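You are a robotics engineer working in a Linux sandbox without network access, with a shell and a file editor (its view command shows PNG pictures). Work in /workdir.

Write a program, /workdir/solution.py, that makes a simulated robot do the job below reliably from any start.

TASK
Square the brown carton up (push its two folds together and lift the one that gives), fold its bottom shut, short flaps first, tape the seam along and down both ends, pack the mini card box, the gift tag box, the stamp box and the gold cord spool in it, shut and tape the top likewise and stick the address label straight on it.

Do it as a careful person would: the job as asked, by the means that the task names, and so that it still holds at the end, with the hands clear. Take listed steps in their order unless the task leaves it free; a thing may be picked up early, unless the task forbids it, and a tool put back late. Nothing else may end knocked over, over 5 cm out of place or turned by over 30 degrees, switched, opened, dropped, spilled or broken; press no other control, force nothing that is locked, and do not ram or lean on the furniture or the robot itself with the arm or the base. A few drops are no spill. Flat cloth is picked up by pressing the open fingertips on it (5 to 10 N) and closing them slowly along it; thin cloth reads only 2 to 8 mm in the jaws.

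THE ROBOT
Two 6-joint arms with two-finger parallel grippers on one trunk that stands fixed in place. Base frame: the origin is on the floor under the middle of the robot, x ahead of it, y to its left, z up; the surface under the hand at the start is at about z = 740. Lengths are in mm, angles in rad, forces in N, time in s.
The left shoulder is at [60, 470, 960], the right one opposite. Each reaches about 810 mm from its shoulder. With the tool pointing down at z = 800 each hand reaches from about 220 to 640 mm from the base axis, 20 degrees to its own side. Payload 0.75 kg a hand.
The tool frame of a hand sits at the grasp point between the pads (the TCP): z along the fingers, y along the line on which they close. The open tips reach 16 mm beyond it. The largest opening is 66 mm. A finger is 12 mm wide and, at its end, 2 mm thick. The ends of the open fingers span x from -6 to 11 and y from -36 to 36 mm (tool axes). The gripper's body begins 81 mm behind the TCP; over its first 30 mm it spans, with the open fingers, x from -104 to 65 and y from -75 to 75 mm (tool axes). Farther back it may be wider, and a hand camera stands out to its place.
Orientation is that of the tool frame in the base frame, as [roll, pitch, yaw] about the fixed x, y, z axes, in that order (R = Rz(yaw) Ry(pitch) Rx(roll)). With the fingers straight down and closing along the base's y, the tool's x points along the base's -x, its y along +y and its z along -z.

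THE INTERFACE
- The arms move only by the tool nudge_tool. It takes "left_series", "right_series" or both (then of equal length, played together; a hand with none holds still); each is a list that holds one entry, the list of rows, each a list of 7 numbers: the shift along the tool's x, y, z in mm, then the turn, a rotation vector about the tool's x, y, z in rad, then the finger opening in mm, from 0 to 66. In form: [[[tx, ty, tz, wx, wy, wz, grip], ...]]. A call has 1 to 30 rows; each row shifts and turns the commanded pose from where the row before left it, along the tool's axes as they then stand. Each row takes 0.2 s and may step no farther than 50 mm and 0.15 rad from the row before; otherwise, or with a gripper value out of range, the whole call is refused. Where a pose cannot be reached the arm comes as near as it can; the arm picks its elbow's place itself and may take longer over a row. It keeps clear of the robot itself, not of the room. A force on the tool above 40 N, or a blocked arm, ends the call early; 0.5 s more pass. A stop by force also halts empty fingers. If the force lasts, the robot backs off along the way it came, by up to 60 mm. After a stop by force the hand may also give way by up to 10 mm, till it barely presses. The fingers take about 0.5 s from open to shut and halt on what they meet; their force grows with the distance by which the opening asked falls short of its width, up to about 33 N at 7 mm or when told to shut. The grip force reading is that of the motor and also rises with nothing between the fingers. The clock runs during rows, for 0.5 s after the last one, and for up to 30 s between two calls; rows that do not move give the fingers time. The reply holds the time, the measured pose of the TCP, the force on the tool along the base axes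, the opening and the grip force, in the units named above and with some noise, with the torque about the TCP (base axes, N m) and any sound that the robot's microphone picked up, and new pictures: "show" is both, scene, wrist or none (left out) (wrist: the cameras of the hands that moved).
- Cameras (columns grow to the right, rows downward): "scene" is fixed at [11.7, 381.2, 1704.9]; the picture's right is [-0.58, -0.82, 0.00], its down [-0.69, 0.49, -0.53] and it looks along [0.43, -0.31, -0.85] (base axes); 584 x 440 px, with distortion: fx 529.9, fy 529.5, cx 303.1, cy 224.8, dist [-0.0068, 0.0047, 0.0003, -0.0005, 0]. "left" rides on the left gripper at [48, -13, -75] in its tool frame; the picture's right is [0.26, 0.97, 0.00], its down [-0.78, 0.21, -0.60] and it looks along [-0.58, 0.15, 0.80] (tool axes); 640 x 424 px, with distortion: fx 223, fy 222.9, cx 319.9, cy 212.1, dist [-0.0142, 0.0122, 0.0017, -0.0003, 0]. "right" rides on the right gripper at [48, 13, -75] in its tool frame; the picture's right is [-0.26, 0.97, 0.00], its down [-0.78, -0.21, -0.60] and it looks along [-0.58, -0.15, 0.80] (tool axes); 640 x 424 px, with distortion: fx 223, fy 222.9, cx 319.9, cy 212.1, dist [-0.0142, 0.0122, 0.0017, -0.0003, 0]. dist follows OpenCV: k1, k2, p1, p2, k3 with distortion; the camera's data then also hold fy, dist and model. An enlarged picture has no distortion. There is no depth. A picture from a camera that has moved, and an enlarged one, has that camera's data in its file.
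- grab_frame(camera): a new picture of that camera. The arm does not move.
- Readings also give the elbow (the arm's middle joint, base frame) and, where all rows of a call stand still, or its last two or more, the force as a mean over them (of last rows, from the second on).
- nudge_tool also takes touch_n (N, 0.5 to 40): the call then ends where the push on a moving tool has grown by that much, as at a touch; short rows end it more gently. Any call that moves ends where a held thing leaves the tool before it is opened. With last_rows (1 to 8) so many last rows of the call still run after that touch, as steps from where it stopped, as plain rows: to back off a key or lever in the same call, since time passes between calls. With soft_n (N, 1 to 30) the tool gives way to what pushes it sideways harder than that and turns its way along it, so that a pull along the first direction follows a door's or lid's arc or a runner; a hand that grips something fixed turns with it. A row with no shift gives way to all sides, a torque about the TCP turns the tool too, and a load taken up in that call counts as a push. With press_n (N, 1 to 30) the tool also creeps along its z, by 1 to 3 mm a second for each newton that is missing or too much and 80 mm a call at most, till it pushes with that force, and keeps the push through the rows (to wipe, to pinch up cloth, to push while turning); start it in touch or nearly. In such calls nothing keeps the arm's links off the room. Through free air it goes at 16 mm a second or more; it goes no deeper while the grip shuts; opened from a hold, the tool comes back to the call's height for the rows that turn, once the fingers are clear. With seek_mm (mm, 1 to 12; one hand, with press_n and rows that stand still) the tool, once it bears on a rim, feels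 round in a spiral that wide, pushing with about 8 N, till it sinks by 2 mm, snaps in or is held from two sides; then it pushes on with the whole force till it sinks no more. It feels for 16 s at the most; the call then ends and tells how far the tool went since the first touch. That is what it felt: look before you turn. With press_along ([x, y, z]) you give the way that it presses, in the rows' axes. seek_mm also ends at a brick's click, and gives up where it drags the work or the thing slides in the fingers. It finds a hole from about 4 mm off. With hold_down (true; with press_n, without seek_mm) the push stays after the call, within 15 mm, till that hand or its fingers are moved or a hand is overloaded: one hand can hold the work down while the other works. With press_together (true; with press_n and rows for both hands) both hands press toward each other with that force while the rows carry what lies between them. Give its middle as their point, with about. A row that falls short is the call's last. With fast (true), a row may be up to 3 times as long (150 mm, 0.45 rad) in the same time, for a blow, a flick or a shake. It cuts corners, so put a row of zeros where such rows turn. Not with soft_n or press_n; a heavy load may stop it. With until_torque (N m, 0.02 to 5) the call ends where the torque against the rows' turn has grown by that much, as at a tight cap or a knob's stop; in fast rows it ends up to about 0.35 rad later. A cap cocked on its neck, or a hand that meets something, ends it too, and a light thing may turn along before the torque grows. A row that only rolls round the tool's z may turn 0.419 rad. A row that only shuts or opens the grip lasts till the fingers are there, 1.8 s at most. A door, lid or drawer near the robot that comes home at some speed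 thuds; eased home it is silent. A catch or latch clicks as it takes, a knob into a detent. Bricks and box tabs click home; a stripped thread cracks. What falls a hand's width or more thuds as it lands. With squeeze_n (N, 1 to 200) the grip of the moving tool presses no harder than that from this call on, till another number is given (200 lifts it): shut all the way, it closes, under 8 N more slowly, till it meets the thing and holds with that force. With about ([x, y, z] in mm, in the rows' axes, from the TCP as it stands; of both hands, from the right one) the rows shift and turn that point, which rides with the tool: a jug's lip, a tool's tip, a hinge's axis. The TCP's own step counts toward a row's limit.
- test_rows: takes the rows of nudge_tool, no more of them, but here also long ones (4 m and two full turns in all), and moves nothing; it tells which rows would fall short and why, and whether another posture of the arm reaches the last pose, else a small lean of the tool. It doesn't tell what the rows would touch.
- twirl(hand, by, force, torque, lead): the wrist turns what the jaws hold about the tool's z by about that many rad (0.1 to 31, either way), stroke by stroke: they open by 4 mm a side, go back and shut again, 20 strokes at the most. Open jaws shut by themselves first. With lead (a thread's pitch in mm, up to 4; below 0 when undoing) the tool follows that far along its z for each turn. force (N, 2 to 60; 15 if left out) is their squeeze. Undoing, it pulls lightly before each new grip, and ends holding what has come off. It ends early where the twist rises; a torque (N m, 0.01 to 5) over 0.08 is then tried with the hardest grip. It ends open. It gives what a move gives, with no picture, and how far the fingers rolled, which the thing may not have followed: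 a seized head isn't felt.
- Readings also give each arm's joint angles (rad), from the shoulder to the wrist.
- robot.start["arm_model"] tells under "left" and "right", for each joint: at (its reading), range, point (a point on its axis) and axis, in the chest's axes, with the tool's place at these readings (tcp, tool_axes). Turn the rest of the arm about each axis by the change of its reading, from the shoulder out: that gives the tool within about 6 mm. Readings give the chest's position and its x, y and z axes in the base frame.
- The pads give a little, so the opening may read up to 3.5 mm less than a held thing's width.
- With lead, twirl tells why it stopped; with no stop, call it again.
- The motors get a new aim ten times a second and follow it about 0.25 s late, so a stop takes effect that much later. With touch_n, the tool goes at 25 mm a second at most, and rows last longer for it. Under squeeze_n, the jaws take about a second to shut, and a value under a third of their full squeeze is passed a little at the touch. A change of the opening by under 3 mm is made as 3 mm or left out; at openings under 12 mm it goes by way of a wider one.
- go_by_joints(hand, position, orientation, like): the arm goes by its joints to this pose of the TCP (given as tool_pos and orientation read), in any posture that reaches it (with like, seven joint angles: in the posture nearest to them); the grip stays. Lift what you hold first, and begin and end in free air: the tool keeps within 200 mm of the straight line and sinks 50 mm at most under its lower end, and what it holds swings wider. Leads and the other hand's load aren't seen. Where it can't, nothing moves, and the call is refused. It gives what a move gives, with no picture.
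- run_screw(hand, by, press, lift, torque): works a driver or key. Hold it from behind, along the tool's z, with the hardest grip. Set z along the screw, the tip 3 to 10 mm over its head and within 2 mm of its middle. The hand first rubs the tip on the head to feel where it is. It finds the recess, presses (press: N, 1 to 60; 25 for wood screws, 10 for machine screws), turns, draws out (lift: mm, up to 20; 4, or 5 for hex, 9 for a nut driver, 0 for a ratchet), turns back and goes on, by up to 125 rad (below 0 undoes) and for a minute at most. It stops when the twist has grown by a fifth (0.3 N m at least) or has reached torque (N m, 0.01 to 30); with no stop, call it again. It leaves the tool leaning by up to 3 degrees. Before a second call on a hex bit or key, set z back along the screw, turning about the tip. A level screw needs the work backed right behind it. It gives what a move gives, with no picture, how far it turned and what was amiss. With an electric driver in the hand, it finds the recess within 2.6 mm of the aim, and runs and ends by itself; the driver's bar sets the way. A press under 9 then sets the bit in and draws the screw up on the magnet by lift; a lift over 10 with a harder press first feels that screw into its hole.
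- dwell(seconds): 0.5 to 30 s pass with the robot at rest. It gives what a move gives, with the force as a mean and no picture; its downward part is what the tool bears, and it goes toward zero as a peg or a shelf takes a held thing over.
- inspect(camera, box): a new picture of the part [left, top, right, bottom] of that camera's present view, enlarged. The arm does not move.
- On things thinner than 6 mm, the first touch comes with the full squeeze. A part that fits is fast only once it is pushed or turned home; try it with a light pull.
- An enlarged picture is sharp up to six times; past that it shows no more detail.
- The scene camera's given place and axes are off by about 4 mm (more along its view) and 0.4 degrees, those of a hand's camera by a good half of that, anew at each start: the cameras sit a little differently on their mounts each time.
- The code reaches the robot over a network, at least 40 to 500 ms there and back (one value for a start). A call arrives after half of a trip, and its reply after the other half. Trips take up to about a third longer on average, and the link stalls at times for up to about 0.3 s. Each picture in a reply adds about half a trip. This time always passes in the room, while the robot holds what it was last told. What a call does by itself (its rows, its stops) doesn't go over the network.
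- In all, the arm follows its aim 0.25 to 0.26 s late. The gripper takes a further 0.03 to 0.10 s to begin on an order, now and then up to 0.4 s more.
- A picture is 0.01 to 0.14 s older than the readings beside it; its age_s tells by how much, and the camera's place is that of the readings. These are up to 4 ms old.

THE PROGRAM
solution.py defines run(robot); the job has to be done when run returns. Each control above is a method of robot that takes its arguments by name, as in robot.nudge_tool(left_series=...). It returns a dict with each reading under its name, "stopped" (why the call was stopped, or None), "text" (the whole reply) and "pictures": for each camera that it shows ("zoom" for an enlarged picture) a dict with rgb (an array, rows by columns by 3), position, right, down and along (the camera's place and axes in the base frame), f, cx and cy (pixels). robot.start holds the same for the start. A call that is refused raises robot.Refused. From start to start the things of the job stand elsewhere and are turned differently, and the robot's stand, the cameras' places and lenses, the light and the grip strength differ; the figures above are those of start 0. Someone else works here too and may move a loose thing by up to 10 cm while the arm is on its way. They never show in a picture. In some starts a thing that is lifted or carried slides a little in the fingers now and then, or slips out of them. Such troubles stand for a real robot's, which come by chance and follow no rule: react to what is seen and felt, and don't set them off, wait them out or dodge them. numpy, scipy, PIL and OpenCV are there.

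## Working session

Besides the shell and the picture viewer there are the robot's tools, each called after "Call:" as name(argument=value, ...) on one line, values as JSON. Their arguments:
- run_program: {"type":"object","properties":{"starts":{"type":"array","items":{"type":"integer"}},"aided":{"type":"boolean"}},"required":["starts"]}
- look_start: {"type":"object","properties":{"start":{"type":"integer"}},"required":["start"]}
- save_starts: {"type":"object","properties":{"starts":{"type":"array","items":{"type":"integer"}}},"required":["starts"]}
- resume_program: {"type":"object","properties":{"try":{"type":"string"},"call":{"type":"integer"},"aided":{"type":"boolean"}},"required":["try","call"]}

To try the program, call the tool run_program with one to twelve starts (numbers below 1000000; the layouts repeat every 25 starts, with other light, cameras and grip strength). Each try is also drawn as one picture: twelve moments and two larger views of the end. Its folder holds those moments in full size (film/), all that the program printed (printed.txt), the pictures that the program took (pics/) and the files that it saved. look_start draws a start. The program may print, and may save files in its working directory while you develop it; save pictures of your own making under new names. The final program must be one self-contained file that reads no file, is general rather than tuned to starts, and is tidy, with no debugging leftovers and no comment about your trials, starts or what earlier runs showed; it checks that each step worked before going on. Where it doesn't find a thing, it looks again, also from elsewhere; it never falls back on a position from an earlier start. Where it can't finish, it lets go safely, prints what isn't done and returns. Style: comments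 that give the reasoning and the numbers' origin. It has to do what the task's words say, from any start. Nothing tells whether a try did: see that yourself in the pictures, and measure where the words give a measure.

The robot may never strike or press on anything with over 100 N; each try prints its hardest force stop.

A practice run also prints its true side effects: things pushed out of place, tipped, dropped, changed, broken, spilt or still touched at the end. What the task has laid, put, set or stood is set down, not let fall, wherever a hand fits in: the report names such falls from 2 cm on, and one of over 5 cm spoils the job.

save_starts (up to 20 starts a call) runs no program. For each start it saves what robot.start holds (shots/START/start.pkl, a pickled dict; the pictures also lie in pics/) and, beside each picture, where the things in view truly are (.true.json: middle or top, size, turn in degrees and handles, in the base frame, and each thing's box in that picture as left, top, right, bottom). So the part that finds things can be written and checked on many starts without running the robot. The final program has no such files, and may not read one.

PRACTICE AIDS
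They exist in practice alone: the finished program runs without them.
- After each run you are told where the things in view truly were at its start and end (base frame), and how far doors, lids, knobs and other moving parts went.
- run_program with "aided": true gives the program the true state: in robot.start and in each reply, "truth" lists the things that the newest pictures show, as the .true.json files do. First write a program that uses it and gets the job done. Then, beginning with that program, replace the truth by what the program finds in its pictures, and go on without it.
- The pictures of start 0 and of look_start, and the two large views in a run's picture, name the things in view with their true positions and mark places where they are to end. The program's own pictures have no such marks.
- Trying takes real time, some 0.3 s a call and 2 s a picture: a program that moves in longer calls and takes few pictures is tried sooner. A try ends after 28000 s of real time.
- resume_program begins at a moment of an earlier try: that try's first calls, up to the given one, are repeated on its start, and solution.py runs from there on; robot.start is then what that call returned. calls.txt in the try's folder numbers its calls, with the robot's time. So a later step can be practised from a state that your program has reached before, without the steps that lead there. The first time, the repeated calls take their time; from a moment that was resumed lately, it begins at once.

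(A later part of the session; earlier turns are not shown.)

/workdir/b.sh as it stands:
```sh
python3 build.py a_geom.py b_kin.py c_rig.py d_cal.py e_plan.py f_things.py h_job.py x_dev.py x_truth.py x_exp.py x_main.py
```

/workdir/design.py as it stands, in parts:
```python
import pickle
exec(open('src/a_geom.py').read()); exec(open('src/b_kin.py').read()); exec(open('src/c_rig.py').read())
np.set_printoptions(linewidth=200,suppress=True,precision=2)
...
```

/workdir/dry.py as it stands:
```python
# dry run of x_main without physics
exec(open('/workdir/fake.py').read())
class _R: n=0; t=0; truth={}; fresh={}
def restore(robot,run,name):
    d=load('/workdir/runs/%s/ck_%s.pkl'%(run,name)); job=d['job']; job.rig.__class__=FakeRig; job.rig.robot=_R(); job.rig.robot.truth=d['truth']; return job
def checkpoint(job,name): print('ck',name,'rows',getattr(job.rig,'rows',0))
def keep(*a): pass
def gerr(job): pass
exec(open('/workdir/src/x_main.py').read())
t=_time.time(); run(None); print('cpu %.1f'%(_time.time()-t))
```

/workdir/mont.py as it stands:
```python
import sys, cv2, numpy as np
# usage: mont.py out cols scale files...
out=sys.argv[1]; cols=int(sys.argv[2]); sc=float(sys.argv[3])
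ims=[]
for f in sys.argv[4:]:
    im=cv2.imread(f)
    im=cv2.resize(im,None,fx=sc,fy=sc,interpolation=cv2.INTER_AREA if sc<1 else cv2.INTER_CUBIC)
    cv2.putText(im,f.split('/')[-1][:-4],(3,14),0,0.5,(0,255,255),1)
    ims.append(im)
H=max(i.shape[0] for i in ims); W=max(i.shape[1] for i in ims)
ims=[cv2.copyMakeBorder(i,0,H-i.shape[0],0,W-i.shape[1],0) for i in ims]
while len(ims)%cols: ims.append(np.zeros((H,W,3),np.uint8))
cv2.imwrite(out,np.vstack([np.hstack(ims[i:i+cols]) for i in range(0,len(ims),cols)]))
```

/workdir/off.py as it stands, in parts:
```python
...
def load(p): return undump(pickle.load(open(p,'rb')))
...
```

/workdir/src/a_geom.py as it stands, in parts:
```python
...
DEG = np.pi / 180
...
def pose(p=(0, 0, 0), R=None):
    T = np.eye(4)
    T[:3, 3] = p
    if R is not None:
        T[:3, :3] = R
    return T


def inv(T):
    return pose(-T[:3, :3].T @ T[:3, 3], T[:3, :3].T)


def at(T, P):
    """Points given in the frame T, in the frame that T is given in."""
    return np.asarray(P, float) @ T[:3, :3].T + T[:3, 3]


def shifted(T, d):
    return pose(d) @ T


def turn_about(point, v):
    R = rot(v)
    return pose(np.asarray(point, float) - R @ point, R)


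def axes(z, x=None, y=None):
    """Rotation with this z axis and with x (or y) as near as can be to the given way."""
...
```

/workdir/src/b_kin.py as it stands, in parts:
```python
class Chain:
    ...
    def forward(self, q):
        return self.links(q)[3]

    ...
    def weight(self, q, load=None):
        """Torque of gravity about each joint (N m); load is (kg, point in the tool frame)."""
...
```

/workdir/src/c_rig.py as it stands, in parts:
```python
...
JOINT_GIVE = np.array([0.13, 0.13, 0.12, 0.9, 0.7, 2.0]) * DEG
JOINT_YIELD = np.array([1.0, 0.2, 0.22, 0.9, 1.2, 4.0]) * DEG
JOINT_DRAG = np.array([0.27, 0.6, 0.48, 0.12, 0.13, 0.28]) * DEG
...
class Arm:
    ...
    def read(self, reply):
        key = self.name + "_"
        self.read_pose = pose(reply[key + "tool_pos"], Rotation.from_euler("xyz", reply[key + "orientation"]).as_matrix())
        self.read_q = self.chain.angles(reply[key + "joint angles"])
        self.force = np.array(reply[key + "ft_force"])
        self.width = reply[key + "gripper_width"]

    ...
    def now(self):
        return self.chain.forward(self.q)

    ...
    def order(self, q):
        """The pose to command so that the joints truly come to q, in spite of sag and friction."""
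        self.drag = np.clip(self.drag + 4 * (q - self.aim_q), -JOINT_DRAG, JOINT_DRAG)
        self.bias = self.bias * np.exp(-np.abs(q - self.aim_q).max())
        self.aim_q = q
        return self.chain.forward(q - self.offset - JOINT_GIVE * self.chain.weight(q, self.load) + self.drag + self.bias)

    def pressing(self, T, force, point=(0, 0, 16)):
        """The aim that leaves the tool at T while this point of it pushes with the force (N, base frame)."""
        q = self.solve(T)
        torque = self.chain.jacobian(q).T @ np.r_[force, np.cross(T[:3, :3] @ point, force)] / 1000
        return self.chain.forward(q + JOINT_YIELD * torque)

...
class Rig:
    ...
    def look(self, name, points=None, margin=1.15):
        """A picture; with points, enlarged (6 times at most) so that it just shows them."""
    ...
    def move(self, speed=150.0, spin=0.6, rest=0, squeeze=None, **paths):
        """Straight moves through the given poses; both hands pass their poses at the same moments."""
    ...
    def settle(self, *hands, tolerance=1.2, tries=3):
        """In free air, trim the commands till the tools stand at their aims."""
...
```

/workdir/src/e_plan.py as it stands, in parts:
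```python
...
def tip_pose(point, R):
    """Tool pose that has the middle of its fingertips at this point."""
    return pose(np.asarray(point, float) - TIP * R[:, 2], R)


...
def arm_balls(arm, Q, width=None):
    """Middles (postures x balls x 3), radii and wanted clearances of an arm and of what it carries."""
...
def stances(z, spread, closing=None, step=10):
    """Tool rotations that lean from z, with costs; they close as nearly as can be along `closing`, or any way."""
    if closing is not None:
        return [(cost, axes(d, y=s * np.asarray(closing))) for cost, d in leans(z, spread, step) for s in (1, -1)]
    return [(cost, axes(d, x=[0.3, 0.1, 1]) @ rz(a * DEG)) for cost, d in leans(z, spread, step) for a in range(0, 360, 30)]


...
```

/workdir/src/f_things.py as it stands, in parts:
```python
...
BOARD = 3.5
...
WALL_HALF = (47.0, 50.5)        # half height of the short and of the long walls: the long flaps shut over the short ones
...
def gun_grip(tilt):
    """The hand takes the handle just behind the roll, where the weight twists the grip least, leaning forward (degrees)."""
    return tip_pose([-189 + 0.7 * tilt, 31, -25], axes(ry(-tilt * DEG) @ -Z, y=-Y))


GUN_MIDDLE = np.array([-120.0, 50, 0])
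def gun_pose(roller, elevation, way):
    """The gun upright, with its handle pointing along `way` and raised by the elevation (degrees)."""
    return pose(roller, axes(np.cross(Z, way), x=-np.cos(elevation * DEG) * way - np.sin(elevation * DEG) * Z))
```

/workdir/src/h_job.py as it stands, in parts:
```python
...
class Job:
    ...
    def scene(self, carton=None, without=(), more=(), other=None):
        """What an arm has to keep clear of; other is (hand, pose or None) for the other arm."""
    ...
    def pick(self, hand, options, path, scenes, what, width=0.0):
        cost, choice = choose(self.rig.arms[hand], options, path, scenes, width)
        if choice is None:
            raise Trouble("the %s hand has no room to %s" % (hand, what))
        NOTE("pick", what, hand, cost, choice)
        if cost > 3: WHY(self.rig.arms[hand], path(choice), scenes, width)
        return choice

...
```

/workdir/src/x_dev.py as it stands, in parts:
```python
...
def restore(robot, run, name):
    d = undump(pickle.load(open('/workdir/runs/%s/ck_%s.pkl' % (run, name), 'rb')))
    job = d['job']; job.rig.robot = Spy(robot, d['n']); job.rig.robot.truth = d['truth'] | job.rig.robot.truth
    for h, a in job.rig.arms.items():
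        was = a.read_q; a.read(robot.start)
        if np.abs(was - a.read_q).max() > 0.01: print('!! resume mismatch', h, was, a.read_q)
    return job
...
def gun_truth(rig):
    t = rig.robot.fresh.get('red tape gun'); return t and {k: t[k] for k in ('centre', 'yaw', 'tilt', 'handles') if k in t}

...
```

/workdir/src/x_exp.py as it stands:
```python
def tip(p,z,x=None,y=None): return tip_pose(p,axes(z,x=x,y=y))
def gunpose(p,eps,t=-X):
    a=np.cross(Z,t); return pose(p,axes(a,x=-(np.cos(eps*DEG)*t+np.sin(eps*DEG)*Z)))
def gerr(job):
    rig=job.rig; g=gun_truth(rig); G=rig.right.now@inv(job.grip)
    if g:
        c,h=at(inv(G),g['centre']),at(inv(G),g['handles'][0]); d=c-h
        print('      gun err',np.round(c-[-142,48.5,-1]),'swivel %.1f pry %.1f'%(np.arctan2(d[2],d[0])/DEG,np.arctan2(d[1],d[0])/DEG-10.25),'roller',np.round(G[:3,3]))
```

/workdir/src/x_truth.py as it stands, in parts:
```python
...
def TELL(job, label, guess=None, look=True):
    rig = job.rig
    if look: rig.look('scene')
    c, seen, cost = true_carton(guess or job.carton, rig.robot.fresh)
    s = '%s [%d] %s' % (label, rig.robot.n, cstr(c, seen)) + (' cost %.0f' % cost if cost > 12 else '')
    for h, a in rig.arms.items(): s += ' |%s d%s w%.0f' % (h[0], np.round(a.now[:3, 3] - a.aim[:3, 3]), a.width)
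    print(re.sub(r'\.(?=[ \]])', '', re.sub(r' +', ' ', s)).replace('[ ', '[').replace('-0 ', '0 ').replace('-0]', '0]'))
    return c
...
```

View /workdir/v/m.png

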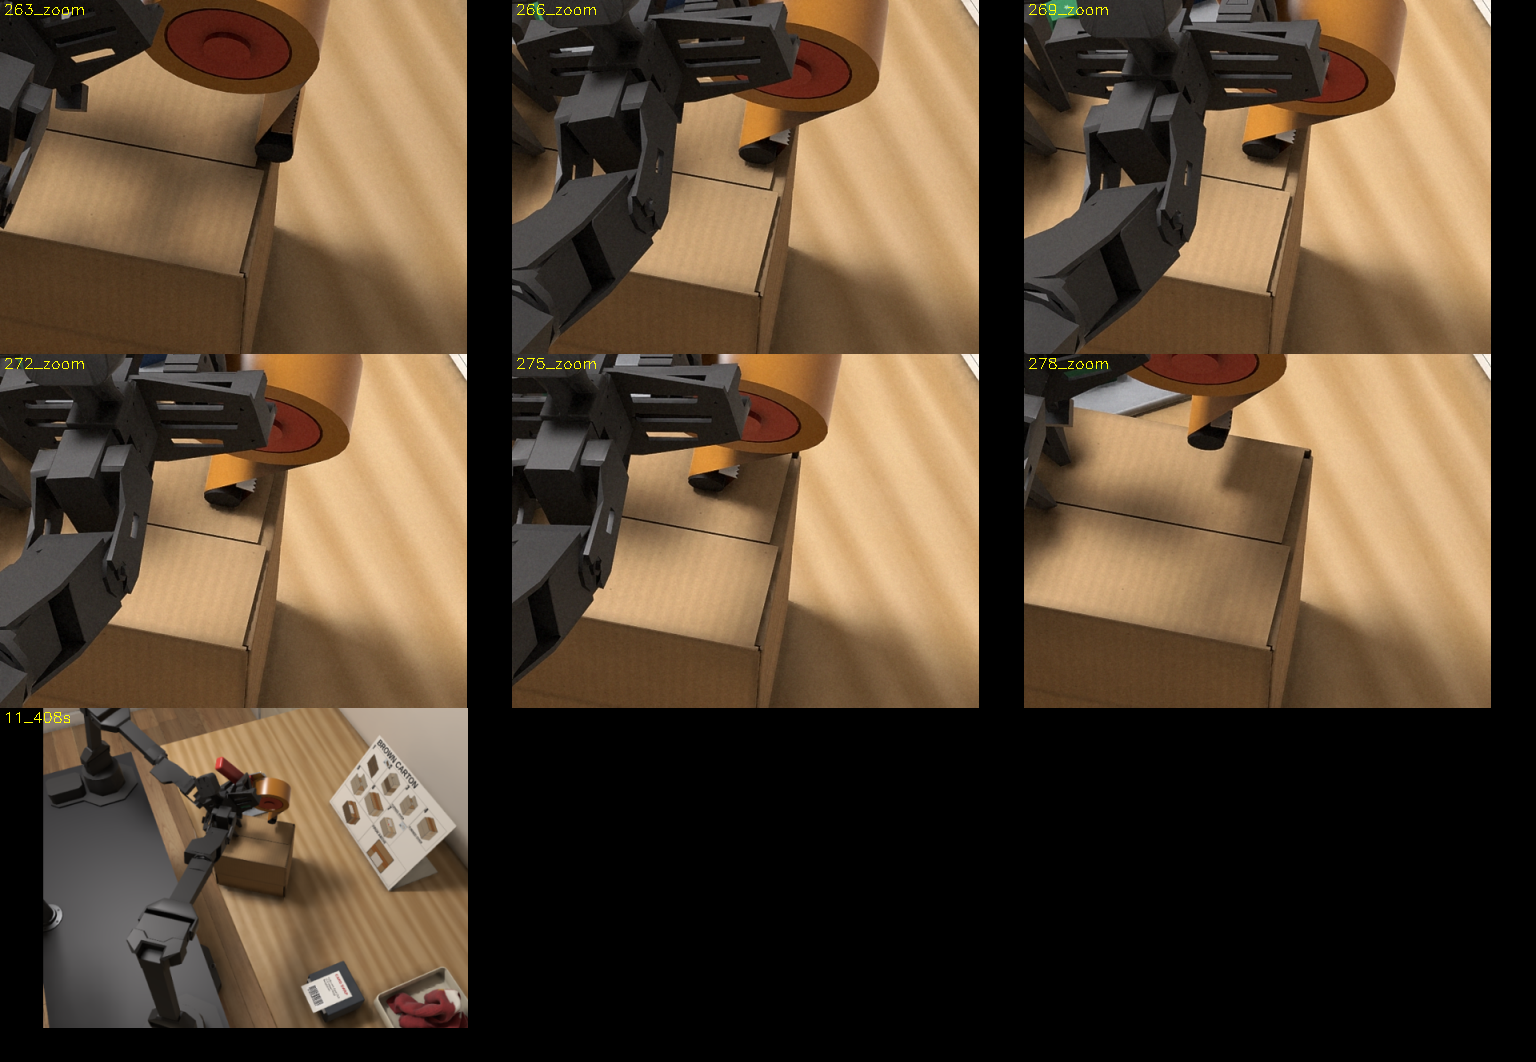

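```bash
cd /workdir && python3 - <<'E'
import json,glob
for f in sorted(glob.glob('shots/*/pics/000_*.true.json')):
    for t in json.load(open(f))['things']:
        if t['name']=='red tape gun': print(f[:12],{k:v for k,v in t.items() if k not in('box','name')})
E
cat >> src/x_exp.py <<'E'
def gfix(job,look=False):
    rig=job.rig
    if look: rig.look('scene')
    g=gun_truth(rig)
    if not g: print('no gun'); return
    H=rig.right.now; P=at(inv(H),[g['centre'],g['handles'][0]]); P0=np.array([[-142,48.5,-1],[-238.8,31,-1]]); g0=gun_grip(0)
    def f(x):
        G=inv(g0)@pose(x[:3])@turn_about([-189,31,-10],[0,x[3]/100,x[4]/100]); return G
    x=least_squares(lambda x:np.r_[(at(f(x),P0)-P).ravel(),x[:3]*.1],np.zeros(5)).x
    job.grip=inv(f(x)); c=job.carton; far=c.T[:3,0]*np.sign(c.T[0,0]); F=pose(c.T[:3,3],axes(Z,x=far)); G=inv(F)@H@f(x)
    print('      gun',np.round(x[:3]),'swivel %.1f pry %.1f'%(-x[3]/100/DEG,x[4]/100/DEG),'roller',np.round(G[:3,3]),'axis',np.round(G[:3,2]/DEG),'elev %.0f'%(np.arctan2(-G[2,0],G[0,0])/DEG),'F',rig.right.force)
E
cat > src/x_main.py <<'E'
def run(robot):
    job=restore(robot,'037_start10','near'); rig=job.rig; L,R=rig.left,rig.right
    c=job.carton=TELL(job,'start'); T=c.T; far=T[:3,0]*np.sign(T[0,0]); side=np.cross(Z,far); K=T[:3,3]
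    gfix(job)
    gp=lambda s,z,e: gun_pose(K+s*far+z*Z,e,-far)@job.grip
    def zoom(): rig.look('left',[K+90*far+60*Z+d for d in (-50,50)])
    for s,z,e,f in ((135,4,110,0*Z),(125,4,110,-3*far),(125,4,110,-4*far),(125,4,110,-6*far),(125,30,110,-6*far),(125,52,110,-5*far),(121,66,100,-1*far-3*Z),(105,66,80,-5*Z),(80,66,70,-8*Z),(60,66,60,-10*Z),(40,66,50,-10*Z),(40,100,50,0*Z)):
        pt=at(inv(job.grip),[0,0,0])
        rig.move(right=R.pressing(gp(s,z,e),f,pt),speed=40,rest=2); TELL(job,'s%d z%d'%(s,z)); gfix(job)
        if z>40: zoom()
    rig.look('scene',[K+90*far+60*Z+d for d in (-60,60)])
E
sh b.sh
```

```text
shots/13/pic {'centre': [464.0, -173.0, 769.0], 'size': [307.0, 125.0, 58.0], 'yaw': -5.0, 'tilt': 0, 'foot_top_z': [740.0, 798.0], 'handles': [[370.0, -182.0, 769.0]]}
shots/13/pic {'centre': [464.0, -173.0, 769.0], 'size': [307.0, 125.0, 58.0], 'yaw': -5.0, 'tilt': 0, 'foot_top_z': [740.0, 798.0], 'handles': [[370.0, -182.0, 769.0]]}
shots/13/pic {'centre': [464.0, -173.0, 769.0], 'size': [307.0, 125.0, 58.0], 'yaw': -5.0, 'tilt': 0, 'foot_top_z': [740.0, 798.0], 'handles': [[370.0, -182.0, 769.0]]}
shots/15/pic {'centre': [434.0, -192.0, 769.0], 'size': [307.0, 125.0, 58.0], 'yaw': 7.0, 'tilt': 0, 'foot_top_z': [740.0, 798.0], 'handles': [[343.0, -220.0, 769.0]]}
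shots/15/pic {'centre': [434.0, -192.0, 769.0], 'size': [307.0, 125.0, 58.0], 'yaw': 7.0, 'tilt': 0, 'foot_top_z': [740.0, 798.0], 'handles': [[343.0, -220.0, 769.0]]}
shots/15/pic {'centre': [434.0, -192.0, 769.0], 'size': [307.0, 125.0, 58.0], 'yaw': 7.0, 'tilt': 0, 'foot_top_z': [740.0, 798.0], 'handles': [[343.0, -220.0, 769.0]]}
shots/17/pic {'centre': [489.0, -197.0, 769.0], 'size': [307.0, 125.0, 58.0], 'yaw': -1.0, 'tilt': 0, 'foot_top_z': [740.0, 798.0], 'handles': [[395.0, -212.0, 769.0]]}
shots/17/pic {'centre': [489.0, -197.0, 769.0], 'size': [307.0, 125.0, 58.0], 'yaw': -1.0, 'tilt': 0, 'foot_top_z': [740.0, 798.0], 'handles': [[395.0, -212.0, 769.0]]}
shots/17/pic {'centre': [489.0, -197.0, 769.0], 'size': [307.0, 125.0, 58.0], 'yaw': -1.0, 'tilt': 0, 'foot_top_z': [740.0, 798.0], 'handles': [[395.0, -212.0, 769.0]]}
shots/19/pic {'centre': [478.0, -239.0, 769.0], 'size': [307.0, 125.0, 58.0], 'yaw': 3.0, 'tilt': 0, 'foot_top_z': [740.0, 798.0], 'handles': [[385.0, -260.0, 769.0]]}
shots/19/pic {'centre': [478.0, -239.0, 769.0], 'size': [307.0, 125.0, 58.0], 'yaw': 3.0, 'tilt': 0, 'foot_top_z': [740.0, 798.0], 'handles': [[385.0, -260.0, 769.0]]}
shots/19/pic {'centre': [478.0, -239.0, 769.0], 'size': [307.0, 125.0, 58.0], 'yaw': 3.0, 'tilt': 0, 'foot_top_z': [740.0, 798.0], 'handles': [[385.0, -260.0, 769.0]]}
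shots/2/pics {'centre': [451.0, -383.0, 769.0], 'size': [307.0, 125.0, 58.0], 'yaw': 4.0, 'tilt': 0, 'foot_top_z': [740.0, 798.0], 'handles': [[359.0, -406.0, 769.0]]}
shots/2/pics {'centre': [451.0, -383.0, 769.0], 'size': [307.0, 125.0, 58.0], 'yaw': 4.0, 'tilt': 0, 'foot_top_z': [740.0, 798.0], 'handles': [[359.0, -406.0, 769.0]]}
shots/2/pics {'centre': [451.0, -383.0, 769.0], 'size': [307.0, 125.0, 58.0], 'yaw': 4.0, 'tilt': 0, 'foot_top_z': [740.0, 798.0], 'handles': [[359.0, -406.0, 769.0]]}
shots/23/pic {'centre': [492.0, -220.0, 769.0], 'size': [307.0, 125.0, 58.0], 'yaw': -10.0, 'tilt': 0, 'foot_top_z': [740.0, 798.0], 'handles': [[397.0, -222.0, 769.0]]}
shots/23/pic {'centre': [492.0, -220.0, 769.0], 'size': [307.0, 125.0, 58.0], 'yaw': -10.0, 'tilt': 0, 'foot_top_z': [740.0, 798.0], 'handles': [[397.0, -222.0, 769.0]]}
shots/23/pic {'centre': [492.0, -220.0, 769.0], 'size': [307.0, 125.0, 58.0], 'yaw': -10.0, 'tilt': 0, 'foot_top_z': [740.0, 798.0], 'handles': [[397.0, -222.0, 769.0]]}
```

Call:
resume_program(try="037_start10", call=203, aided=true)

```text
start 10: the program ran to its end; ended at 408 s after 33 calls; force stops 0; side effects: swap gun is still touched; swap back bottom is still touched; swap front bottom is still touched; picture: runs/039_start10/film.png
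truly, at the start (base frame, mm): brown carton middle [498.0, 40.0, 742.0], turned -90.0 degrees; mini card box middle [588.0, 295.0, 761.0], turned -88.0 degrees; brown carton inside top [453.0, 40.0, 823.0], turned -90.0 degrees; gift tag box middle [498.0, 290.0, 758.0], turned -93.0 degrees; stamp box middle [410.0, 338.0, 759.0], turned -86.0 degrees; gold cord spool middle [410.0, 243.0, 761.0], turned 90.0 degrees; address label middle [447.0, -495.0, 815.0], turned -90.0 degrees; goods tray middle [498.0, 295.0, 745.0], turned -90.0 degrees; brown carton back bottom flap middle [407.0, -120.0, 751.0], turned to 0.0 degrees (shut 90.0, open 0.0); brown carton right bottom flap middle [411.0, -150.0, 745.0], turned to -0.0 degrees (shut 90.0, open 0.0); brown carton front bottom flap middle [407.0, 40.0, 742.0], turned to 0.0 degrees (shut 90.0, open 0.0); brown carton left bottom flap middle [411.0, 70.0, 748.0], turned to 0.0 degrees (shut 90.0, open 0.0); brown carton back wall middle [498.0, -120.0, 751.0], turned to 178.0 degrees (shut 90.0, open 0.0); brown carton right wall middle [498.0, -150.0, 745.0], turned to 2.0 degrees (shut 90.0, open 0.0); brown carton left wall middle [498.0, 70.0, 748.0], turned to 2.0 degrees (shut 90.0, open 0.0); brown carton back top flap middle [589.0, -120.0, 751.0], turned to 0.0 degrees (shut 90.0, open 0.0)
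truly, at the end (base frame, mm): brown carton middle [385.0, -91.0, 871.0], turned -36.0 degrees; mini card box middle [588.0, 295.0, 761.0], turned -88.0 degrees; brown carton inside top [433.0, -25.0, 916.0], turned -36.0 degrees; gift tag box middle [498.0, 290.0, 758.0], turned -93.0 degrees; address label middle [447.0, -495.0, 815.0], turned -90.0 degrees; brown carton left bottom flap middle [373.0, 20.0, 918.0], turned to 90.2 degrees (shut 90.0, open 0.0); brown carton back bottom flap middle [451.0, 12.0, 922.0], turned to 90.3 degrees (shut 90.0, open 0.0); brown carton front bottom flap middle [409.0, -58.0, 922.0], turned to 90.3 degrees (shut 90.0, open 0.0); red tape gun middle [427.0, -19.0, 1107.0], turned -37.0 degrees; brown carton back wall middle [475.0, 45.0, 871.0], turned to 87.8 degrees (shut 90.0, open 0.0); brown carton right bottom flap middle [487.0, -66.0, 918.0], turned to 90.0 degrees (shut 90.0, open 0.0); brown carton left top flap middle [339.0, 42.0, 784.0], turned to -0.0 degrees (shut 90.0, open 0.0); brown carton right wall middle [521.0, -88.0, 871.0], turned to 92.2 degrees (shut 90.0, open 0.0); brown carton front top flap middle [387.0, -88.0, 780.0], turned to 5.2 degrees (shut 90.0, open 0.0); brown carton right top flap middle [521.0, -88.0, 784.0], turned to 0.0 degrees (shut 90.0, open 0.0); goods tray middle [498.0, 295.0, 745.0], turned -90.0 degrees
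truly, parts that move: brown carton back bottom flap turns from 90 (shut) to 0 (open) degrees: 0 at the start, 0 to 90.3 on the way, 90.3 at the end; brown carton right bottom flap turns from 90 (shut) to 0 (open) degrees: -0 at the start, -0 to 90 on the way, 90 at the end; brown carton front bottom flap turns from 90 (shut) to 0 (open) degrees: 0 at the start, 0 to 90.3 on the way, 90.3 at the end; brown carton left bottom flap turns from 90 (shut) to 0 (open) degrees: 0 at the start, 0 to 90.2 on the way, 90.2 at the end; brown carton back wall turns from 90 (shut) to 0 (open) degrees: 178 at the start, 87.7 to 178 on the way, 87.8 at the end; brown carton right wall turns from 90 (shut) to 0 (open) degrees: 2 at the start, 2 to 92.3 on the way, 92.2 at the end; brown carton left wall turns from 90 (shut) to 0 (open) degrees: 2 at the start, 2 to 2 on the way, 2 at the end; brown carton back top flap turns from 90 (shut) to 0 (open) degrees: 0 at the start, 0 to 0 on the way, 0 at the end
-7.8]
s125 z4 [210] K[431 -23 871] hd -36 up[0 0 57] skew 92 F0[90,90,90,90] F1[0,?,0,5] |l d[8 -5 30] w36 |r d[12 -18 0] w24
      gun [11. -3.  2.] swivel -8.4 pry 11.0 roller [127.   5.  -2.] axis [  1. -57.  -1.] elev 107 F [ 2.6 -2.4 -8.5]
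s125 z4 [212] K[430 -23 871] hd -36 up[0 0 57] skew 92 F0[90,90,90,90] F1[0,?,0,5] |l d[8 -5 30] w36 |r d[18 -26 2] w26
      gun [14. -2.  2.] swivel -8.0 pry 18.4 roller [127.   2.  -3.] axis [  2. -57.  -0.] elev 105 F [-1.1 -6.2 -6.1]
   [call 213] heard: rip
s125 z30 [214] K[430 -23 871] hd -36 up[0 0 57] skew 92 F0[90,90,90,90] F1[0,?,0,5] |l d[8 -5 30] w36 |r d[23 -30 -6] w28
      gun [14.  0.  2.] swivel -7.5 pry 22.3 roller [128.  -1.  20.] axis [  1. -57.   1.] elev 108 F [  7.8  -3.8 -11. ]
   [call 215] heard: rip, snap
s125 z52 [216] K[430 -23 871] hd -36 up[0 0 57] skew 92 F0[90,90,90,90] F1[0,?,0,5] |l d[8 -6 30] w36 |r d[-2 3 4] w22
      gun [18. -5.  2.] swivel -8.7 pry 1.3 roller [ 18.   9. 114.] axis [  2. -57.  -1.] elev 135 F [ 2.8  0.7 -6.3]
s121 z66 [219] K[430 -23 871] hd -36 up[0 0 57] skew 92 F0[90,90,90,90] F1[0,?,0,5] |l d[8 -6 30] w36 |r d[0 1 -3] w22
      gun [15. -6.  2.] swivel -8.4 pry 1.1 roller [111.  -1.  61.] axis [  1. -57.   1.] elev 101 F [14.2  5.9 -3.2]
   [call 221] heard: rip
s105 z66 [222] K[430 -23 871] hd -36 up[0 0 57] skew 92 F0[90,90,90,90] F1[0,?,0,5] |l d[8 -6 30] w36 |r d[1 -1 6] w22
      gun [14. -4.  2.] swivel -8.1 pry 0.5 roller [107.  -2.  62.] axis [ -0. -57.   1.] elev 81 F [ 9.4  5.9 -2. ]
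   [call 224] heard: rip
s80 z66 [225] K[430 -23 871] hd -35 up[0 0 57] skew 92 F0[90,90,90,90] F1[0,?,?,5] |l d[8 -6 30] w36 |r d[-2 -3 16] w22
      gun [14. -1.  1.] swivel -8.1 pry 1.1 roller [86. -5. 63.] axis [ -0. -57.   1.] elev 70 F [6.9 5.9 0. ]
   [call 227] heard: rip
s60 z66 [228] K[430 -23 871] hd -36 up[0 0 57] skew 92 F0[90,90,90,90] F1[0,?,0,5] |l d[8 -6 30] w36 |r d[5 -5 27] w22
      gun [17.  2. -0.] swivel -7.6 pry 2.3 roller [69. -5. 64.] axis [ -1. -57.   1.] elev 60 F [7.2 3.8 6.6]
s40 z66 [231] K[430 -23 871] hd -36 up[0 0 57] skew 92 F0[90,90,90,90] F1[0,?,0,5] |l d[8 -4 30] w36 |r d[41 -31 33] w22
      gun [15. -2. -0.] swivel -7.4 pry 2.4 roller [68. -7. 64.] axis [ -5. -57.  -1.] elev 55 F [ 7.8 -9.7 11.8]
s40 z100 [234] K[430 -23 871] hd -36 up[0 0 57] skew 92 F0[90,90,90,90] F1[0,?,0,5] |l d[8 -5 30] w36 |r d[10 -6 -4] w22
      gun [15. -4.  0.] swivel -7.1 pry 1.4 roller [49. -3. 94.] axis [ -2. -57.   0.] elev 51 F [ 1.3  3.3 -6.8]
```

```bash
cd /workdir && head -12 runs/039_start10/printed.txt; python3 mont.py v/m.png 3 0.7 $(ls runs/039_start10/pics/*zoom.png runs/039_start10/pics/*left.png 2>/dev/null | sort | tail -9)
```

```text
start [204] K[431 -22 871] hd -36 up[0 0 57] skew 92 F0[90,90,90,90] F1[0,?,0,5] |l d[8 -5 30] w36 |r d[0 -1 2] w22
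      gun [ 9. -4.  2.] swivel -6.0 pry 1.6 roller [128.  23.  -4.] axis [ -4. -57.  -6.] elev 103 F [15.6  2.4 -6.9]
s135 z4 [206] K[431 -22 871] hd -36 up[0 0 57] skew 92 F0[90,90,90,90] F1[0,?,0,5] |l d[8 -5 30] w36 |r d[-3 6 6] w22
      gun [ 9. -3.  4.] swivel -7.1 pry 2.3 roller [130.   6.   9.] axis [  0. -57.  -2.] elev 110 F [-13.2  -2.6  -3.9]
   [call 207] heard: rip
s125 z4 [208] K[431 -23 871] hd -36 up[0 0 57] skew 92 F0[90,90,90,90] F1[0,?,0,5] |l d[8 -5 30] w36 |r d[10 -15 0] w22
      gun [10. -4.  3.] swivel -7.6 pry 5.9 roller [129.   4.  -1.] axis [  1. -57.  -1.] elev 107 F [17.   1.1 -7.8]
s125 z4 [210] K[431 -23 871] hd -36 up[0 0 57] skew 92 F0[90,90,90,90] F1[0,?,0,5] |l d[8 -5 30] w36 |r d[12 -18 0] w24
      gun [11. -3.  2.] swivel -8.4 pry 11.0 roller [127.   5.  -2.] axis [  1. -57.  -1.] elev 107 F [ 2.6 -2.4 -8.5]
s125 z4 [212] K[430 -23 871] hd -36 up[0 0 57] skew 92 F0[90,90,90,90] F1[0,?,0,5] |l d[8 -5 30] w36 |r d[18 -26 2] w26
      gun [14. -2.  2.] swivel -8.0 pry 18.4 roller [127.   2.  -3.] axis [  2. -57.  -0.] elev 105 F [-1.1 -6.2 -6.1]
   [call 213] heard: rip
```

View /workdir/v/m.png

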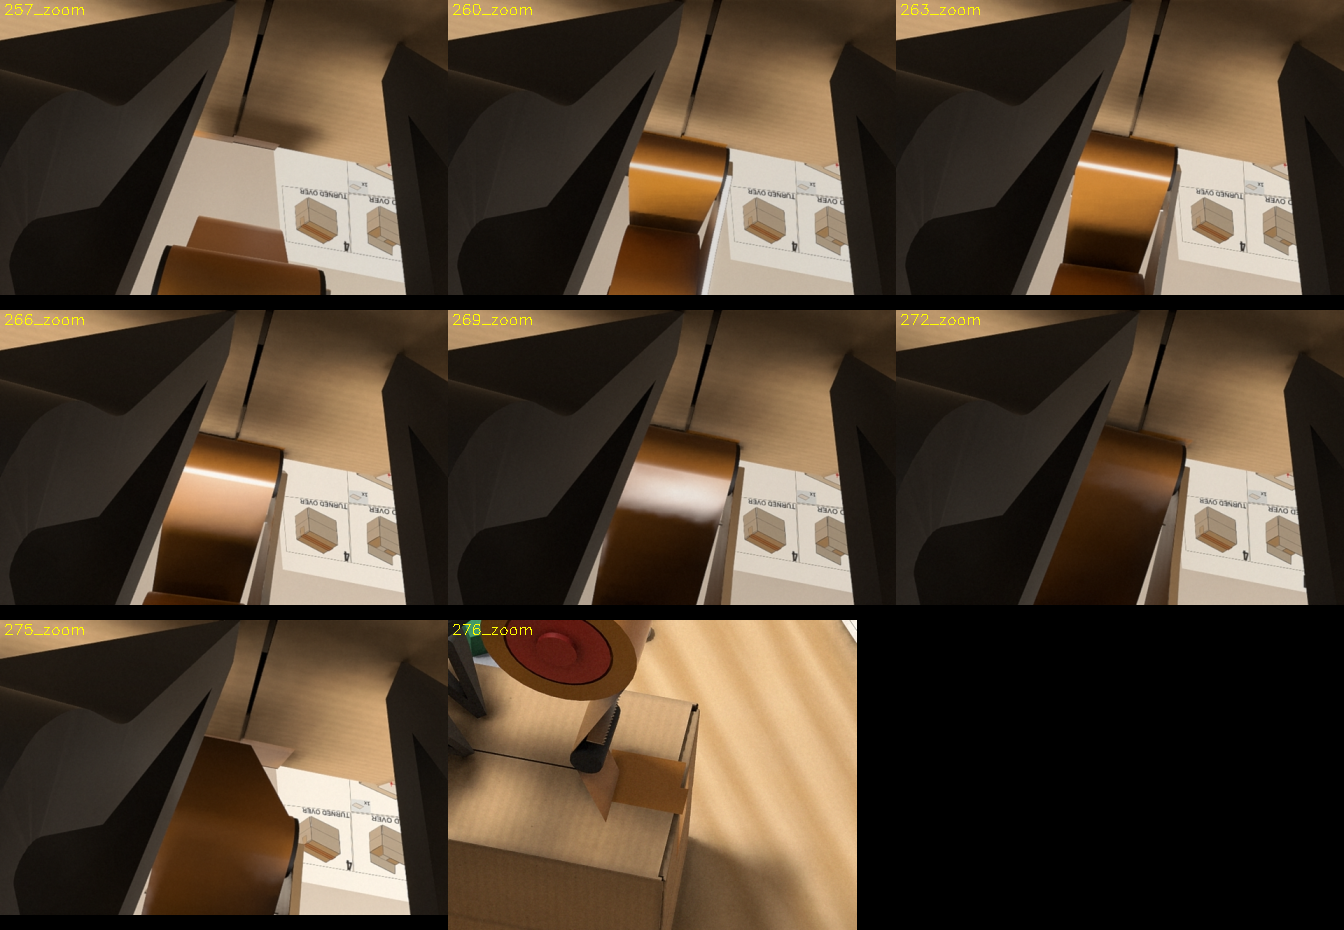

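```bash
cd /workdir
cat > t2.py <<'E'
import pickle,glob,numpy as np
np.set_printoptions(precision=3,suppress=True,linewidth=160)
L=[]
for f in glob.glob('runs/*/log.pkl'): L+=pickle.load(open(f,'rb'))
print(len(L))
for h in ('left','right'):
    R=[r for r in L if r[0]==h]
    dq=np.array([r[2]-r[1] for r in R])*180/np.pi; tau=np.array([r[4].T@np.r_[r[3][:3]/1000,r[3][3:]] for r in R]); w=np.array([r[5] for r in R])
    ok=np.abs(dq).max(1)<15
    for j in range(6):
        A=np.c_[tau[ok,j],w[ok,j],np.ones(ok.sum())]; x=np.linalg.lstsq(A,dq[ok,j],rcond=None)[0]
        A2=np.c_[dq[ok,j],w[ok,j],np.ones(ok.sum())]; x2=np.linalg.lstsq(A2,tau[ok,j],rcond=None)[0]
        print(h,j,x,'res %.2f'%np.std(A@x-dq[ok,j]),'inv %.2f'%(1/x2[0]),'dq range',dq[ok,j].min().round(1),dq[ok,j].max().round(1),'tau',tau[ok,j].min().round(1),tau[ok,j].max().round(1))
E
python3 t2.py
```

```text
84
left 0 [-0.319  0.    -0.463] res 0.18 inv -0.91 dq range -1.5 0.1 tau 0.0 1.8
left 1 [-0.321 -0.038 -1.116] res 0.12 inv -0.33 dq range -2.3 1.8 tau -10.7 2.4
left 2 [-0.111 -3.181 16.128] res 0.09 inv -0.17 dq range -0.5 0.9 tau -6.3 1.3
left 3 [-0.447 -0.402  0.052] res 0.14 inv -2.37 dq range -0.3 0.7 tau -0.5 1.1
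left 4 [ 0.414  2.797 -0.395] res 0.15 inv 1.94 dq range -0.2 0.7 tau -1.7 0.0
left 5 [-1.42  -8.721 -0.233] res 0.09 inv -2.64 dq range -0.5 0.5 tau -0.4 0.1
right 0 [-0.579  0.     0.132] res 0.56 inv -0.71 dq range -1.5 5.0 tau -6.8 2.4
right 1 [-0.287 -0.089  0.091] res 0.30 inv -0.32 dq range -3.3 1.0 tau -7.1 7.3
right 2 [-0.23   0.013 -0.479] res 0.27 inv -0.28 dq range -1.8 1.0 tau -4.9 4.9
right 3 [-0.115 -0.948  0.057] res 0.59 inv -15.62 dq range -1.2 2.6 tau -2.1 0.4
right 4 [-0.216 -0.066 -0.116] res 0.34 inv -0.45 dq range -1.3 0.7 tau -2.8 2.8
right 5 [-1.872  0.262 -0.068] res 0.59 inv -2.97 dq range -2.1 3.0 tau -1.8 0.3
```

```bash
cd /workdir && python3 - <<'E'
def sub(p,a,b,n=1):
    s=open(p).read(); assert s.count(a)>=1,(p,a); open(p,'w').write(s.replace(a,b))
sub('src/c_rig.py',"[1.0, 0.2, 0.22, 0.9, 1.2, 4.0]","[0.75, 0.28, 0.25, 0.9, 0.7, 2.5]")
sub('src/c_rig.py',"        return self.chain.forward(q - self.offset - JOINT_GIVE * self.chain.weight(q, self.load) + self.drag + self.bias)",
"""        own = self.chain.weight(q)
        sag = JOINT_GIVE * own + JOINT_YIELD * (self.chain.weight(q, self.load) - own)
        return self.chain.forward(q - self.offset - sag + self.drag + self.bias)""")
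sub('src/x_exp.py',"[-238.8,31,-1]","[-236,33,-1]")
E
cat >> src/h_job.py <<'E'

    def seam_frame(self):
        """Frame on the middle of the shut end, with x along the seam and away from the robot."""
        T = self.carton.T
        return pose(T[:3, 3] + (WALL_HALF[1] + BOARD) * Z, axes(Z, x=T[:3, 0] * np.sign(T[0, 0])))

    def gun_aim(self, S, along, up, elevation, push_along=0.0, push_up=0.0):
        """The aim that has the roller's middle at this place of the seam frame, pushing with this force."""
        G = gun_pose(at(S, [along, 0, up]), elevation, -S[:3, 0])
        force = S[:3, :3] @ [push_along, 0, push_up]
        # Beyond 0.4 N m the handle prises the jaws apart, and the gun turns in them by 25 degrees for each N m.
        held = at(G, GUN_HELD)
        torque = G[:3, 2] @ (np.cross(G[:3, 3] - held, -force) + np.cross(at(G, GUN_MIDDLE) - held, -4.4 * Z)) / 1000
        T = G @ turn_about(GUN_HELD, -np.sign(torque) * max(0.0, abs(torque) - 0.4) * 25 * DEG * Z) @ self.grip
        return self.rig.right.pressing(T, force, at(inv(T), G[:3, 3]))
E
sed -i 's/^GUN_MIDDLE = .*/&\nGUN_HELD = np.array([-189.0, 31, -10])/' src/f_things.py
cat > src/x_main.py <<'E'
def run(robot):
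    job=restore(robot,'037_start10','near'); rig=job.rig; L,R=rig.left,rig.right
    job.carton=TELL(job,'start'); S=job.seam_frame(); gfix(job)
    def go(*w,speed=40,look=True):
        rig.move(right=[job.gun_aim(S,*p) for p in w],speed=speed,rest=1)
        a,b=arm_balls(L,L.q),arm_balls(R,R.q,22); d=(cdist(a[0][0],b[0][0])-a[1][:,None]-b[1]).min()
        g=job.grip; TELL(job,'%s gap %.0f'%(w[-1],d)); gfix(job); job.grip=g
    zoom=lambda s: rig.look('scene',[at(S,[s,0,-20])+d for d in (-60,60)])
    rig.move(right=job.gun_aim(S,145,-48,105),rest=1); rig.settle('right'); gfix(job,True); rig.look('right')
    go((125,-48,105,-3))
    go((125,-20,105,-3),(125,-3,105,-3))
    go((122,7,100,-2,-2),(113,12,100,0,-4))
    go((90,12,95,0,-6))
    go((20,12,95,0,-6)); zoom(90); rig.look('right')
    checkpoint(job,'half')
    rig.move(left=[L.now@pose(-15*Z),shifted(L.now@pose(-30*Z),at(S,[-10,70,30])-S[:3,3])],speed=80,rest=1); TELL(job,'left off')
    L.grip=0
    side=job.pick('left',stances(S[:3,:3]@[0,-1,-1],20),lambda Rm:[tip_pose(at(S,[30,55,2]),Rm)],job.scene(without=['carton'],other=('right',None)),'hold')
    hold=tip_pose(at(S,[30,55,2]),side)
    rig.move(left=[hold@pose(-50*Z),shifted(hold,10*Z),L.pressing(hold,-10*Z)],speed=100,rest=1); TELL(job,'side')
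    checkpoint(job,'side')
    go((-40,12,80,0,-6),(-100,12,50,0,-5))
    go((-113,12,40,0,-3),(-122,7,35,1,-1),(-125,-3,35,2))
    go((-125,-20,35,3),(-125,-50,35,3)); zoom(-100)
    checkpoint(job,'down')
    go((-125,-50,50,3)); go((-128,-50,60,4)); go((-131,-50,68,5)); zoom(-100)
    go((-160,-40,60)); zoom(-100); rig.look('right'); rig.look('scene')
E
sh b.sh; sed -i 's/^def gerr(job): pass/def gerr(job): pass\ndef gfix(job,look=0): pass/' dry.py; python3 dry.py
```

```text
ck half rows 61
   pick hold left 0.55 z[-0.08 -0.66 -0.75] y[-0.37  0.71 -0.6 ]
ck side rows 97
ck down rows 167
cpu 0.1
```

Call:
resume_program(try="037_start10", call=203, aided=true)

```text
start 10: the program ran to its end; ended at 426 s after 43 calls; force stops 0; side effects: swap gun is still touched; swap left is still touched; picture: runs/040_start10/film.png
truly, at the start (base frame, mm): brown carton middle [498.0, 40.0, 742.0], turned -90.0 degrees; mini card box middle [588.0, 295.0, 761.0], turned -88.0 degrees; brown carton inside top [453.0, 40.0, 823.0], turned -90.0 degrees; gift tag box middle [498.0, 290.0, 758.0], turned -93.0 degrees; stamp box middle [410.0, 338.0, 759.0], turned -86.0 degrees; gold cord spool middle [410.0, 243.0, 761.0], turned 90.0 degrees; address label middle [447.0, -495.0, 815.0], turned -90.0 degrees; goods tray middle [498.0, 295.0, 745.0], turned -90.0 degrees; brown carton back bottom flap middle [407.0, -120.0, 751.0], turned to 0.0 degrees (shut 90.0, open 0.0); brown carton right bottom flap middle [411.0, -150.0, 745.0], turned to -0.0 degrees (shut 90.0, open 0.0); brown carton front bottom flap middle [407.0, 40.0, 742.0], turned to 0.0 degrees (shut 90.0, open 0.0); brown carton left bottom flap middle [411.0, 70.0,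 748.0], turned to 0.0 degrees (shut 90.0, open 0.0); brown carton back wall middle [498.0, -120.0, 751.0], turned to 178.0 degrees (shut 90.0, open 0.0); brown carton right wall middle [498.0, -150.0, 745.0], turned to 2.0 degrees (shut 90.0, open 0.0); brown carton left wall middle [498.0, 70.0, 748.0], turned to 2.0 degrees (shut 90.0, open 0.0); brown carton back top flap middle [589.0, -120.0, 751.0], turned to 0.0 degrees (shut 90.0, open 0.0)
truly, at the end (base frame, mm): brown carton middle [281.0, 64.0, 871.0], turned 3.0 degrees; mini card box middle [588.0, 295.0, 761.0], turned -88.0 degrees; brown carton inside top [267.0, 145.0, 914.0], turned 3.0 degrees; gift tag box middle [498.0, 290.0, 758.0], turned -93.0 degrees; gold cord spool middle [410.0, 255.0, 761.0], turned 87.0 degrees; address label middle [447.0, -495.0, 815.0], turned -90.0 degrees; red tape gun middle [333.0, 100.0, 1042.0], turned 10.0 degrees; brown carton front bottom flap middle [263.0, 101.0, 937.0], turned to 65.2 degrees (shut 90.0, open 0.0); brown carton right wall middle [389.0, 151.0, 899.0], turned to 87.6 degrees (shut 90.0, open 0.0); brown carton back bottom flap middle [263.0, 197.0, 947.0], turned to 48.7 degrees (shut 90.0, open 0.0); brown carton right bottom flap middle [338.0, 150.0, 935.0], turned to 88.9 degrees (shut 90.0, open 0.0); brown carton right top flap middle [411.0, 151.0, 814.0], turned to 0.0 degrees (shut 90.0, open 0.0); brown carton left bottom flap middle [200.0, 141.0, 900.0], turned to 89.5 degrees (shut 90.0, open 0.0); brown carton front top flap middle [304.0, 64.0, 783.0], turned to 0.8 degrees (shut 90.0, open 0.0); brown carton back wall middle [280.0, 227.0, 871.0], turned to 92.4 degrees (shut 90.0, open 0.0); brown carton left wall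 middle [173.0, 140.0, 844.0], turned to 87.6 degrees (shut 90.0, open 0.0)
truly, parts that move: brown carton back bottom flap turns from 90 (shut) to 0 (open) degrees: 0 at the start, 0 to 90.3 on the way, 48.7 at the end; brown carton right bottom flap turns from 90 (shut) to 0 (open) degrees: -0 at the start, -0 to 90 on the way, 88.9 at the end; brown carton front bottom flap turns from 90 (shut) to 0 (open) degrees: 0 at the start, 0 to 90.3 on the way, 65.2 at the end; brown carton left bottom flap turns from 90 (shut) to 0 (open) degrees: 0 at the start, 0 to 90 on the way, 89.5 at the end; brown carton back wall turns from 90 (shut) to 0 (open) degrees: 178 at the start, 87.8 to 178 on the way, 92.4 at the end; brown carton right wall turns from 90 (shut) to 0 (open) degrees: 2 at the start, 2 to 92.2 on the way, 87.6 at the end; brown carton left wall turns from 90 (shut) to 0 (open) degrees: 2 at the start, 2 to 92.2 on the way, 87.6 at the end; brown carton back top flap turns from 90 (shut) to 0 (open) degrees: 0 at the start, 0 to 0 on the way, 0 at the end
.] elev 89 F [15.3  2.3 -3.1]
(20, 12, 95, 0, -6) gap 89 [220] K[430 -23 871] hd -36 up[0 0 57] skew 92 F0[90,90,90,90] F1[?,?,0,5] |l d[7 -6 30] w36 |r d[22 -26 -1] w27
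      gun [12. -1.  1.] swivel -13.0 pry 20.2 roller [130.   5.  38.] axis [ -1. -57.  -3.] elev 74 F [15.8  3.1 -8.2]
== checkpoint half at call 222, t=393.7
left off [224] K[327 82 871] hd -25 up[0 0 57] skew 90 F0[87,49,88,53] F1[0,?,0,1] |l d[-1 0 1] w36 |r d[-3 1 -1] w22
   pick hold left 0.55 z[-0.08 -0.66 -0.74] y[-0.37  0.71 -0.6 ]
side [226] K[327 82 871] hd -25 up[0 0 57] skew 90 F0[87,49,88,53] F1[0,?,0,1] |l d[1 1 4] w0 |r d[-3 1 -1] w22
== checkpoint side at call 226, t=401.4
   [call 227] heard: snap
(-100, 12, 50, 0, -5) gap 60 [229] K[280 141 876] hd 0 up[14 -4 55] skew 90 F0[87,49,88,53] F1[0,?,0,1] |l d[2 2 3] w0 |r d[14 -7 6] w22
      gun [16. -5. -7.] swivel -29.0 pry 2.7 roller [-85.  77.  56.] axis [ 11. -54. -16.] elev 50 F [ 0.4 -7.5 -3. ]
(-125, -3, 35, 2) gap 90 [231] K[278 146 878] hd 3 up[19 -4 54] skew 88 F0[89,49,89,63] F1[0,?,0,1] |l d[2 2 3] w0 |r d[11 -5 10] w22
      gun [16. -3. -8.] swivel -29.3 pry 2.7 roller [-88.  84.  78.] axis [ 16. -54. -12.] elev 29 F [ 1.3 -6.2 -1.7]
(-125, -50, 35, 3) gap 78 [233] K[280 145 872] hd 2 up[17 -1 55] skew 88 F0[89,49,90,84] F1[0,?,0,1] |l d[2 2 3] w0 |r d[13 -5 18] w22
      gun [17. -3. -9.] swivel -30.9 pry 2.3 roller [-75.  92.  49.] axis [ 18. -53. -13.] elev 25 F [2.4 1.7 3.7]
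== checkpoint down at call 234, t=415.9
(-125, -50, 50, 3) gap 58 [236] K[281 145 872] hd 3 up[15 -1 55] skew 88 F0[89,49,90,72] F1[0,?,0,1] |l d[2 2 3] w0 |r d[3 -2 7] w22
      gun [17. -3. -8.] swivel -32.4 pry 2.5 roller [-76.  94.  37.] axis [ 17. -52. -17.] elev 38 F [ 2.7 11.9 -5.5]
(-128, -50, 60, 4) gap 44 [238] K[286 145 872] hd 3 up[12 -1 56] skew 88 F0[89,49,90,56] F1[0,?,0,1] |l d[2 2 3] w0 |r d[1 0 0] w22
      gun [17. -4. -7.] swivel -32.1 pry 1.9 roller [-63.  91.  30.] axis [ 15. -52. -18.] elev 44 F [ 2.2 12.2 -6.1]
(-131, -50, 68, 5) gap 42 [240] K[281 145 871] hd 3 up[14 -1 56] skew 88 F0[89,49,90,53] F1[0,?,?,1] |l d[3 2 3] w0 |r d[-17 8 0] w22
      gun [17. -3. -7.] swivel -31.9 pry 1.1 roller [-67.  90.  32.] axis [ 15. -52. -19.] elev 49 F [-0.9 14.5 -6.2]
(-160, -40, 60) gap 64 [243] K[281 146 871] hd 3 up[14 -1 56] skew 88 F0[89,49,90,65] F1[0,?,?,1] |l d[2 2 2] w0 |r d[25 -11 13] w22
      gun [ 19.  -4. -10.] swivel -39.1 pry 7.4 roller [-113.  120.   48.] axis [ 14. -49. -27.] elev 51 F [  2.5 -11.7  -0.2]
```

```bash
cd /workdir && sed 's/K\[.*F0/F0/; s/ F1[^|]*//' runs/040_start10/printed.txt | head -14; python3 mont.py v/m.png 3 0.7 $(ls runs/040_start10/pics/*zoom.png runs/040_start10/pics/*right.png 2>/dev/null | sort | tail -7) $(ls runs/040_start10/pics/*scene.png | tail -1)  $(ls runs/040_start10/film/* | tail -1)
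```

```text
start [204] F0[90,90,90,90]|l d[8 -5 30] w36 |r d[0 -1 2] w22
      gun [ 7. -5.  2.] swivel -6.0 pry 2.5 roller [130.  23.  -3.] axis [ -4. -57.  -6.] elev 102 F [15.6  2.4 -6.9]
      gun [ 7. -6.  3.] swivel -7.4 pry 3.2 roller [146.   2.   3.] axis [ -1. -57.  -1.] elev 104 F [-3.5 -0.8 -1.9]
   [call 211] heard: rip
(125, -48, 105, -3) gap 173 [212] F0[90,90,90,90]|l d[8 -5 30] w36 |r d[13 -19 -3] w22
      gun [ 9. -5.  3.] swivel -8.3 pry 5.8 roller [130.   1.   1.] axis [ -1. -57.  -1.] elev 106 F [16.1  1.6 -6.6]
   [call 213] heard: rip
(125, -3, 105, -3) gap 168 [214] F0[90,90,90,90]|l d[8 -5 30] w36 |r d[10 -15 -5] w23
      gun [10. -5.  2.] swivel -9.2 pry 7.7 roller [129.   4.  42.] axis [ -1. -57.  -1.] elev 104 F [  3.7  -2.1 -11.6]
(113, 12, 100, 0, -4) gap 159 [216] F0[90,90,90,90]|l d[8 -5 30] w36 |r d[2 -2 -3] w22
      gun [ 9. -5.  3.] swivel -10.6 pry 6.1 roller [129.   7.  46.] axis [ -1. -57.  -2.] elev 96 F [14.2  5.3 -4.8]
(90, 12, 95, 0, -6) gap 137 [218] F0[90,90,90,90]|l d[8 -5 30] w36 |r d[13 -18 -2] w22
      gun [ 9. -5.  2.] swivel -11.3 pry 6.4 roller [132.   3.  41.] axis [ -2. -57.  -2.] elev 89 F [15.3  2.3 -3.1]
(20, 12, 95, 0, -6) gap 89 [220] F0[90,90,90,90]|l d[7 -6 30] w36 |r d[22 -26 -1] w27
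```

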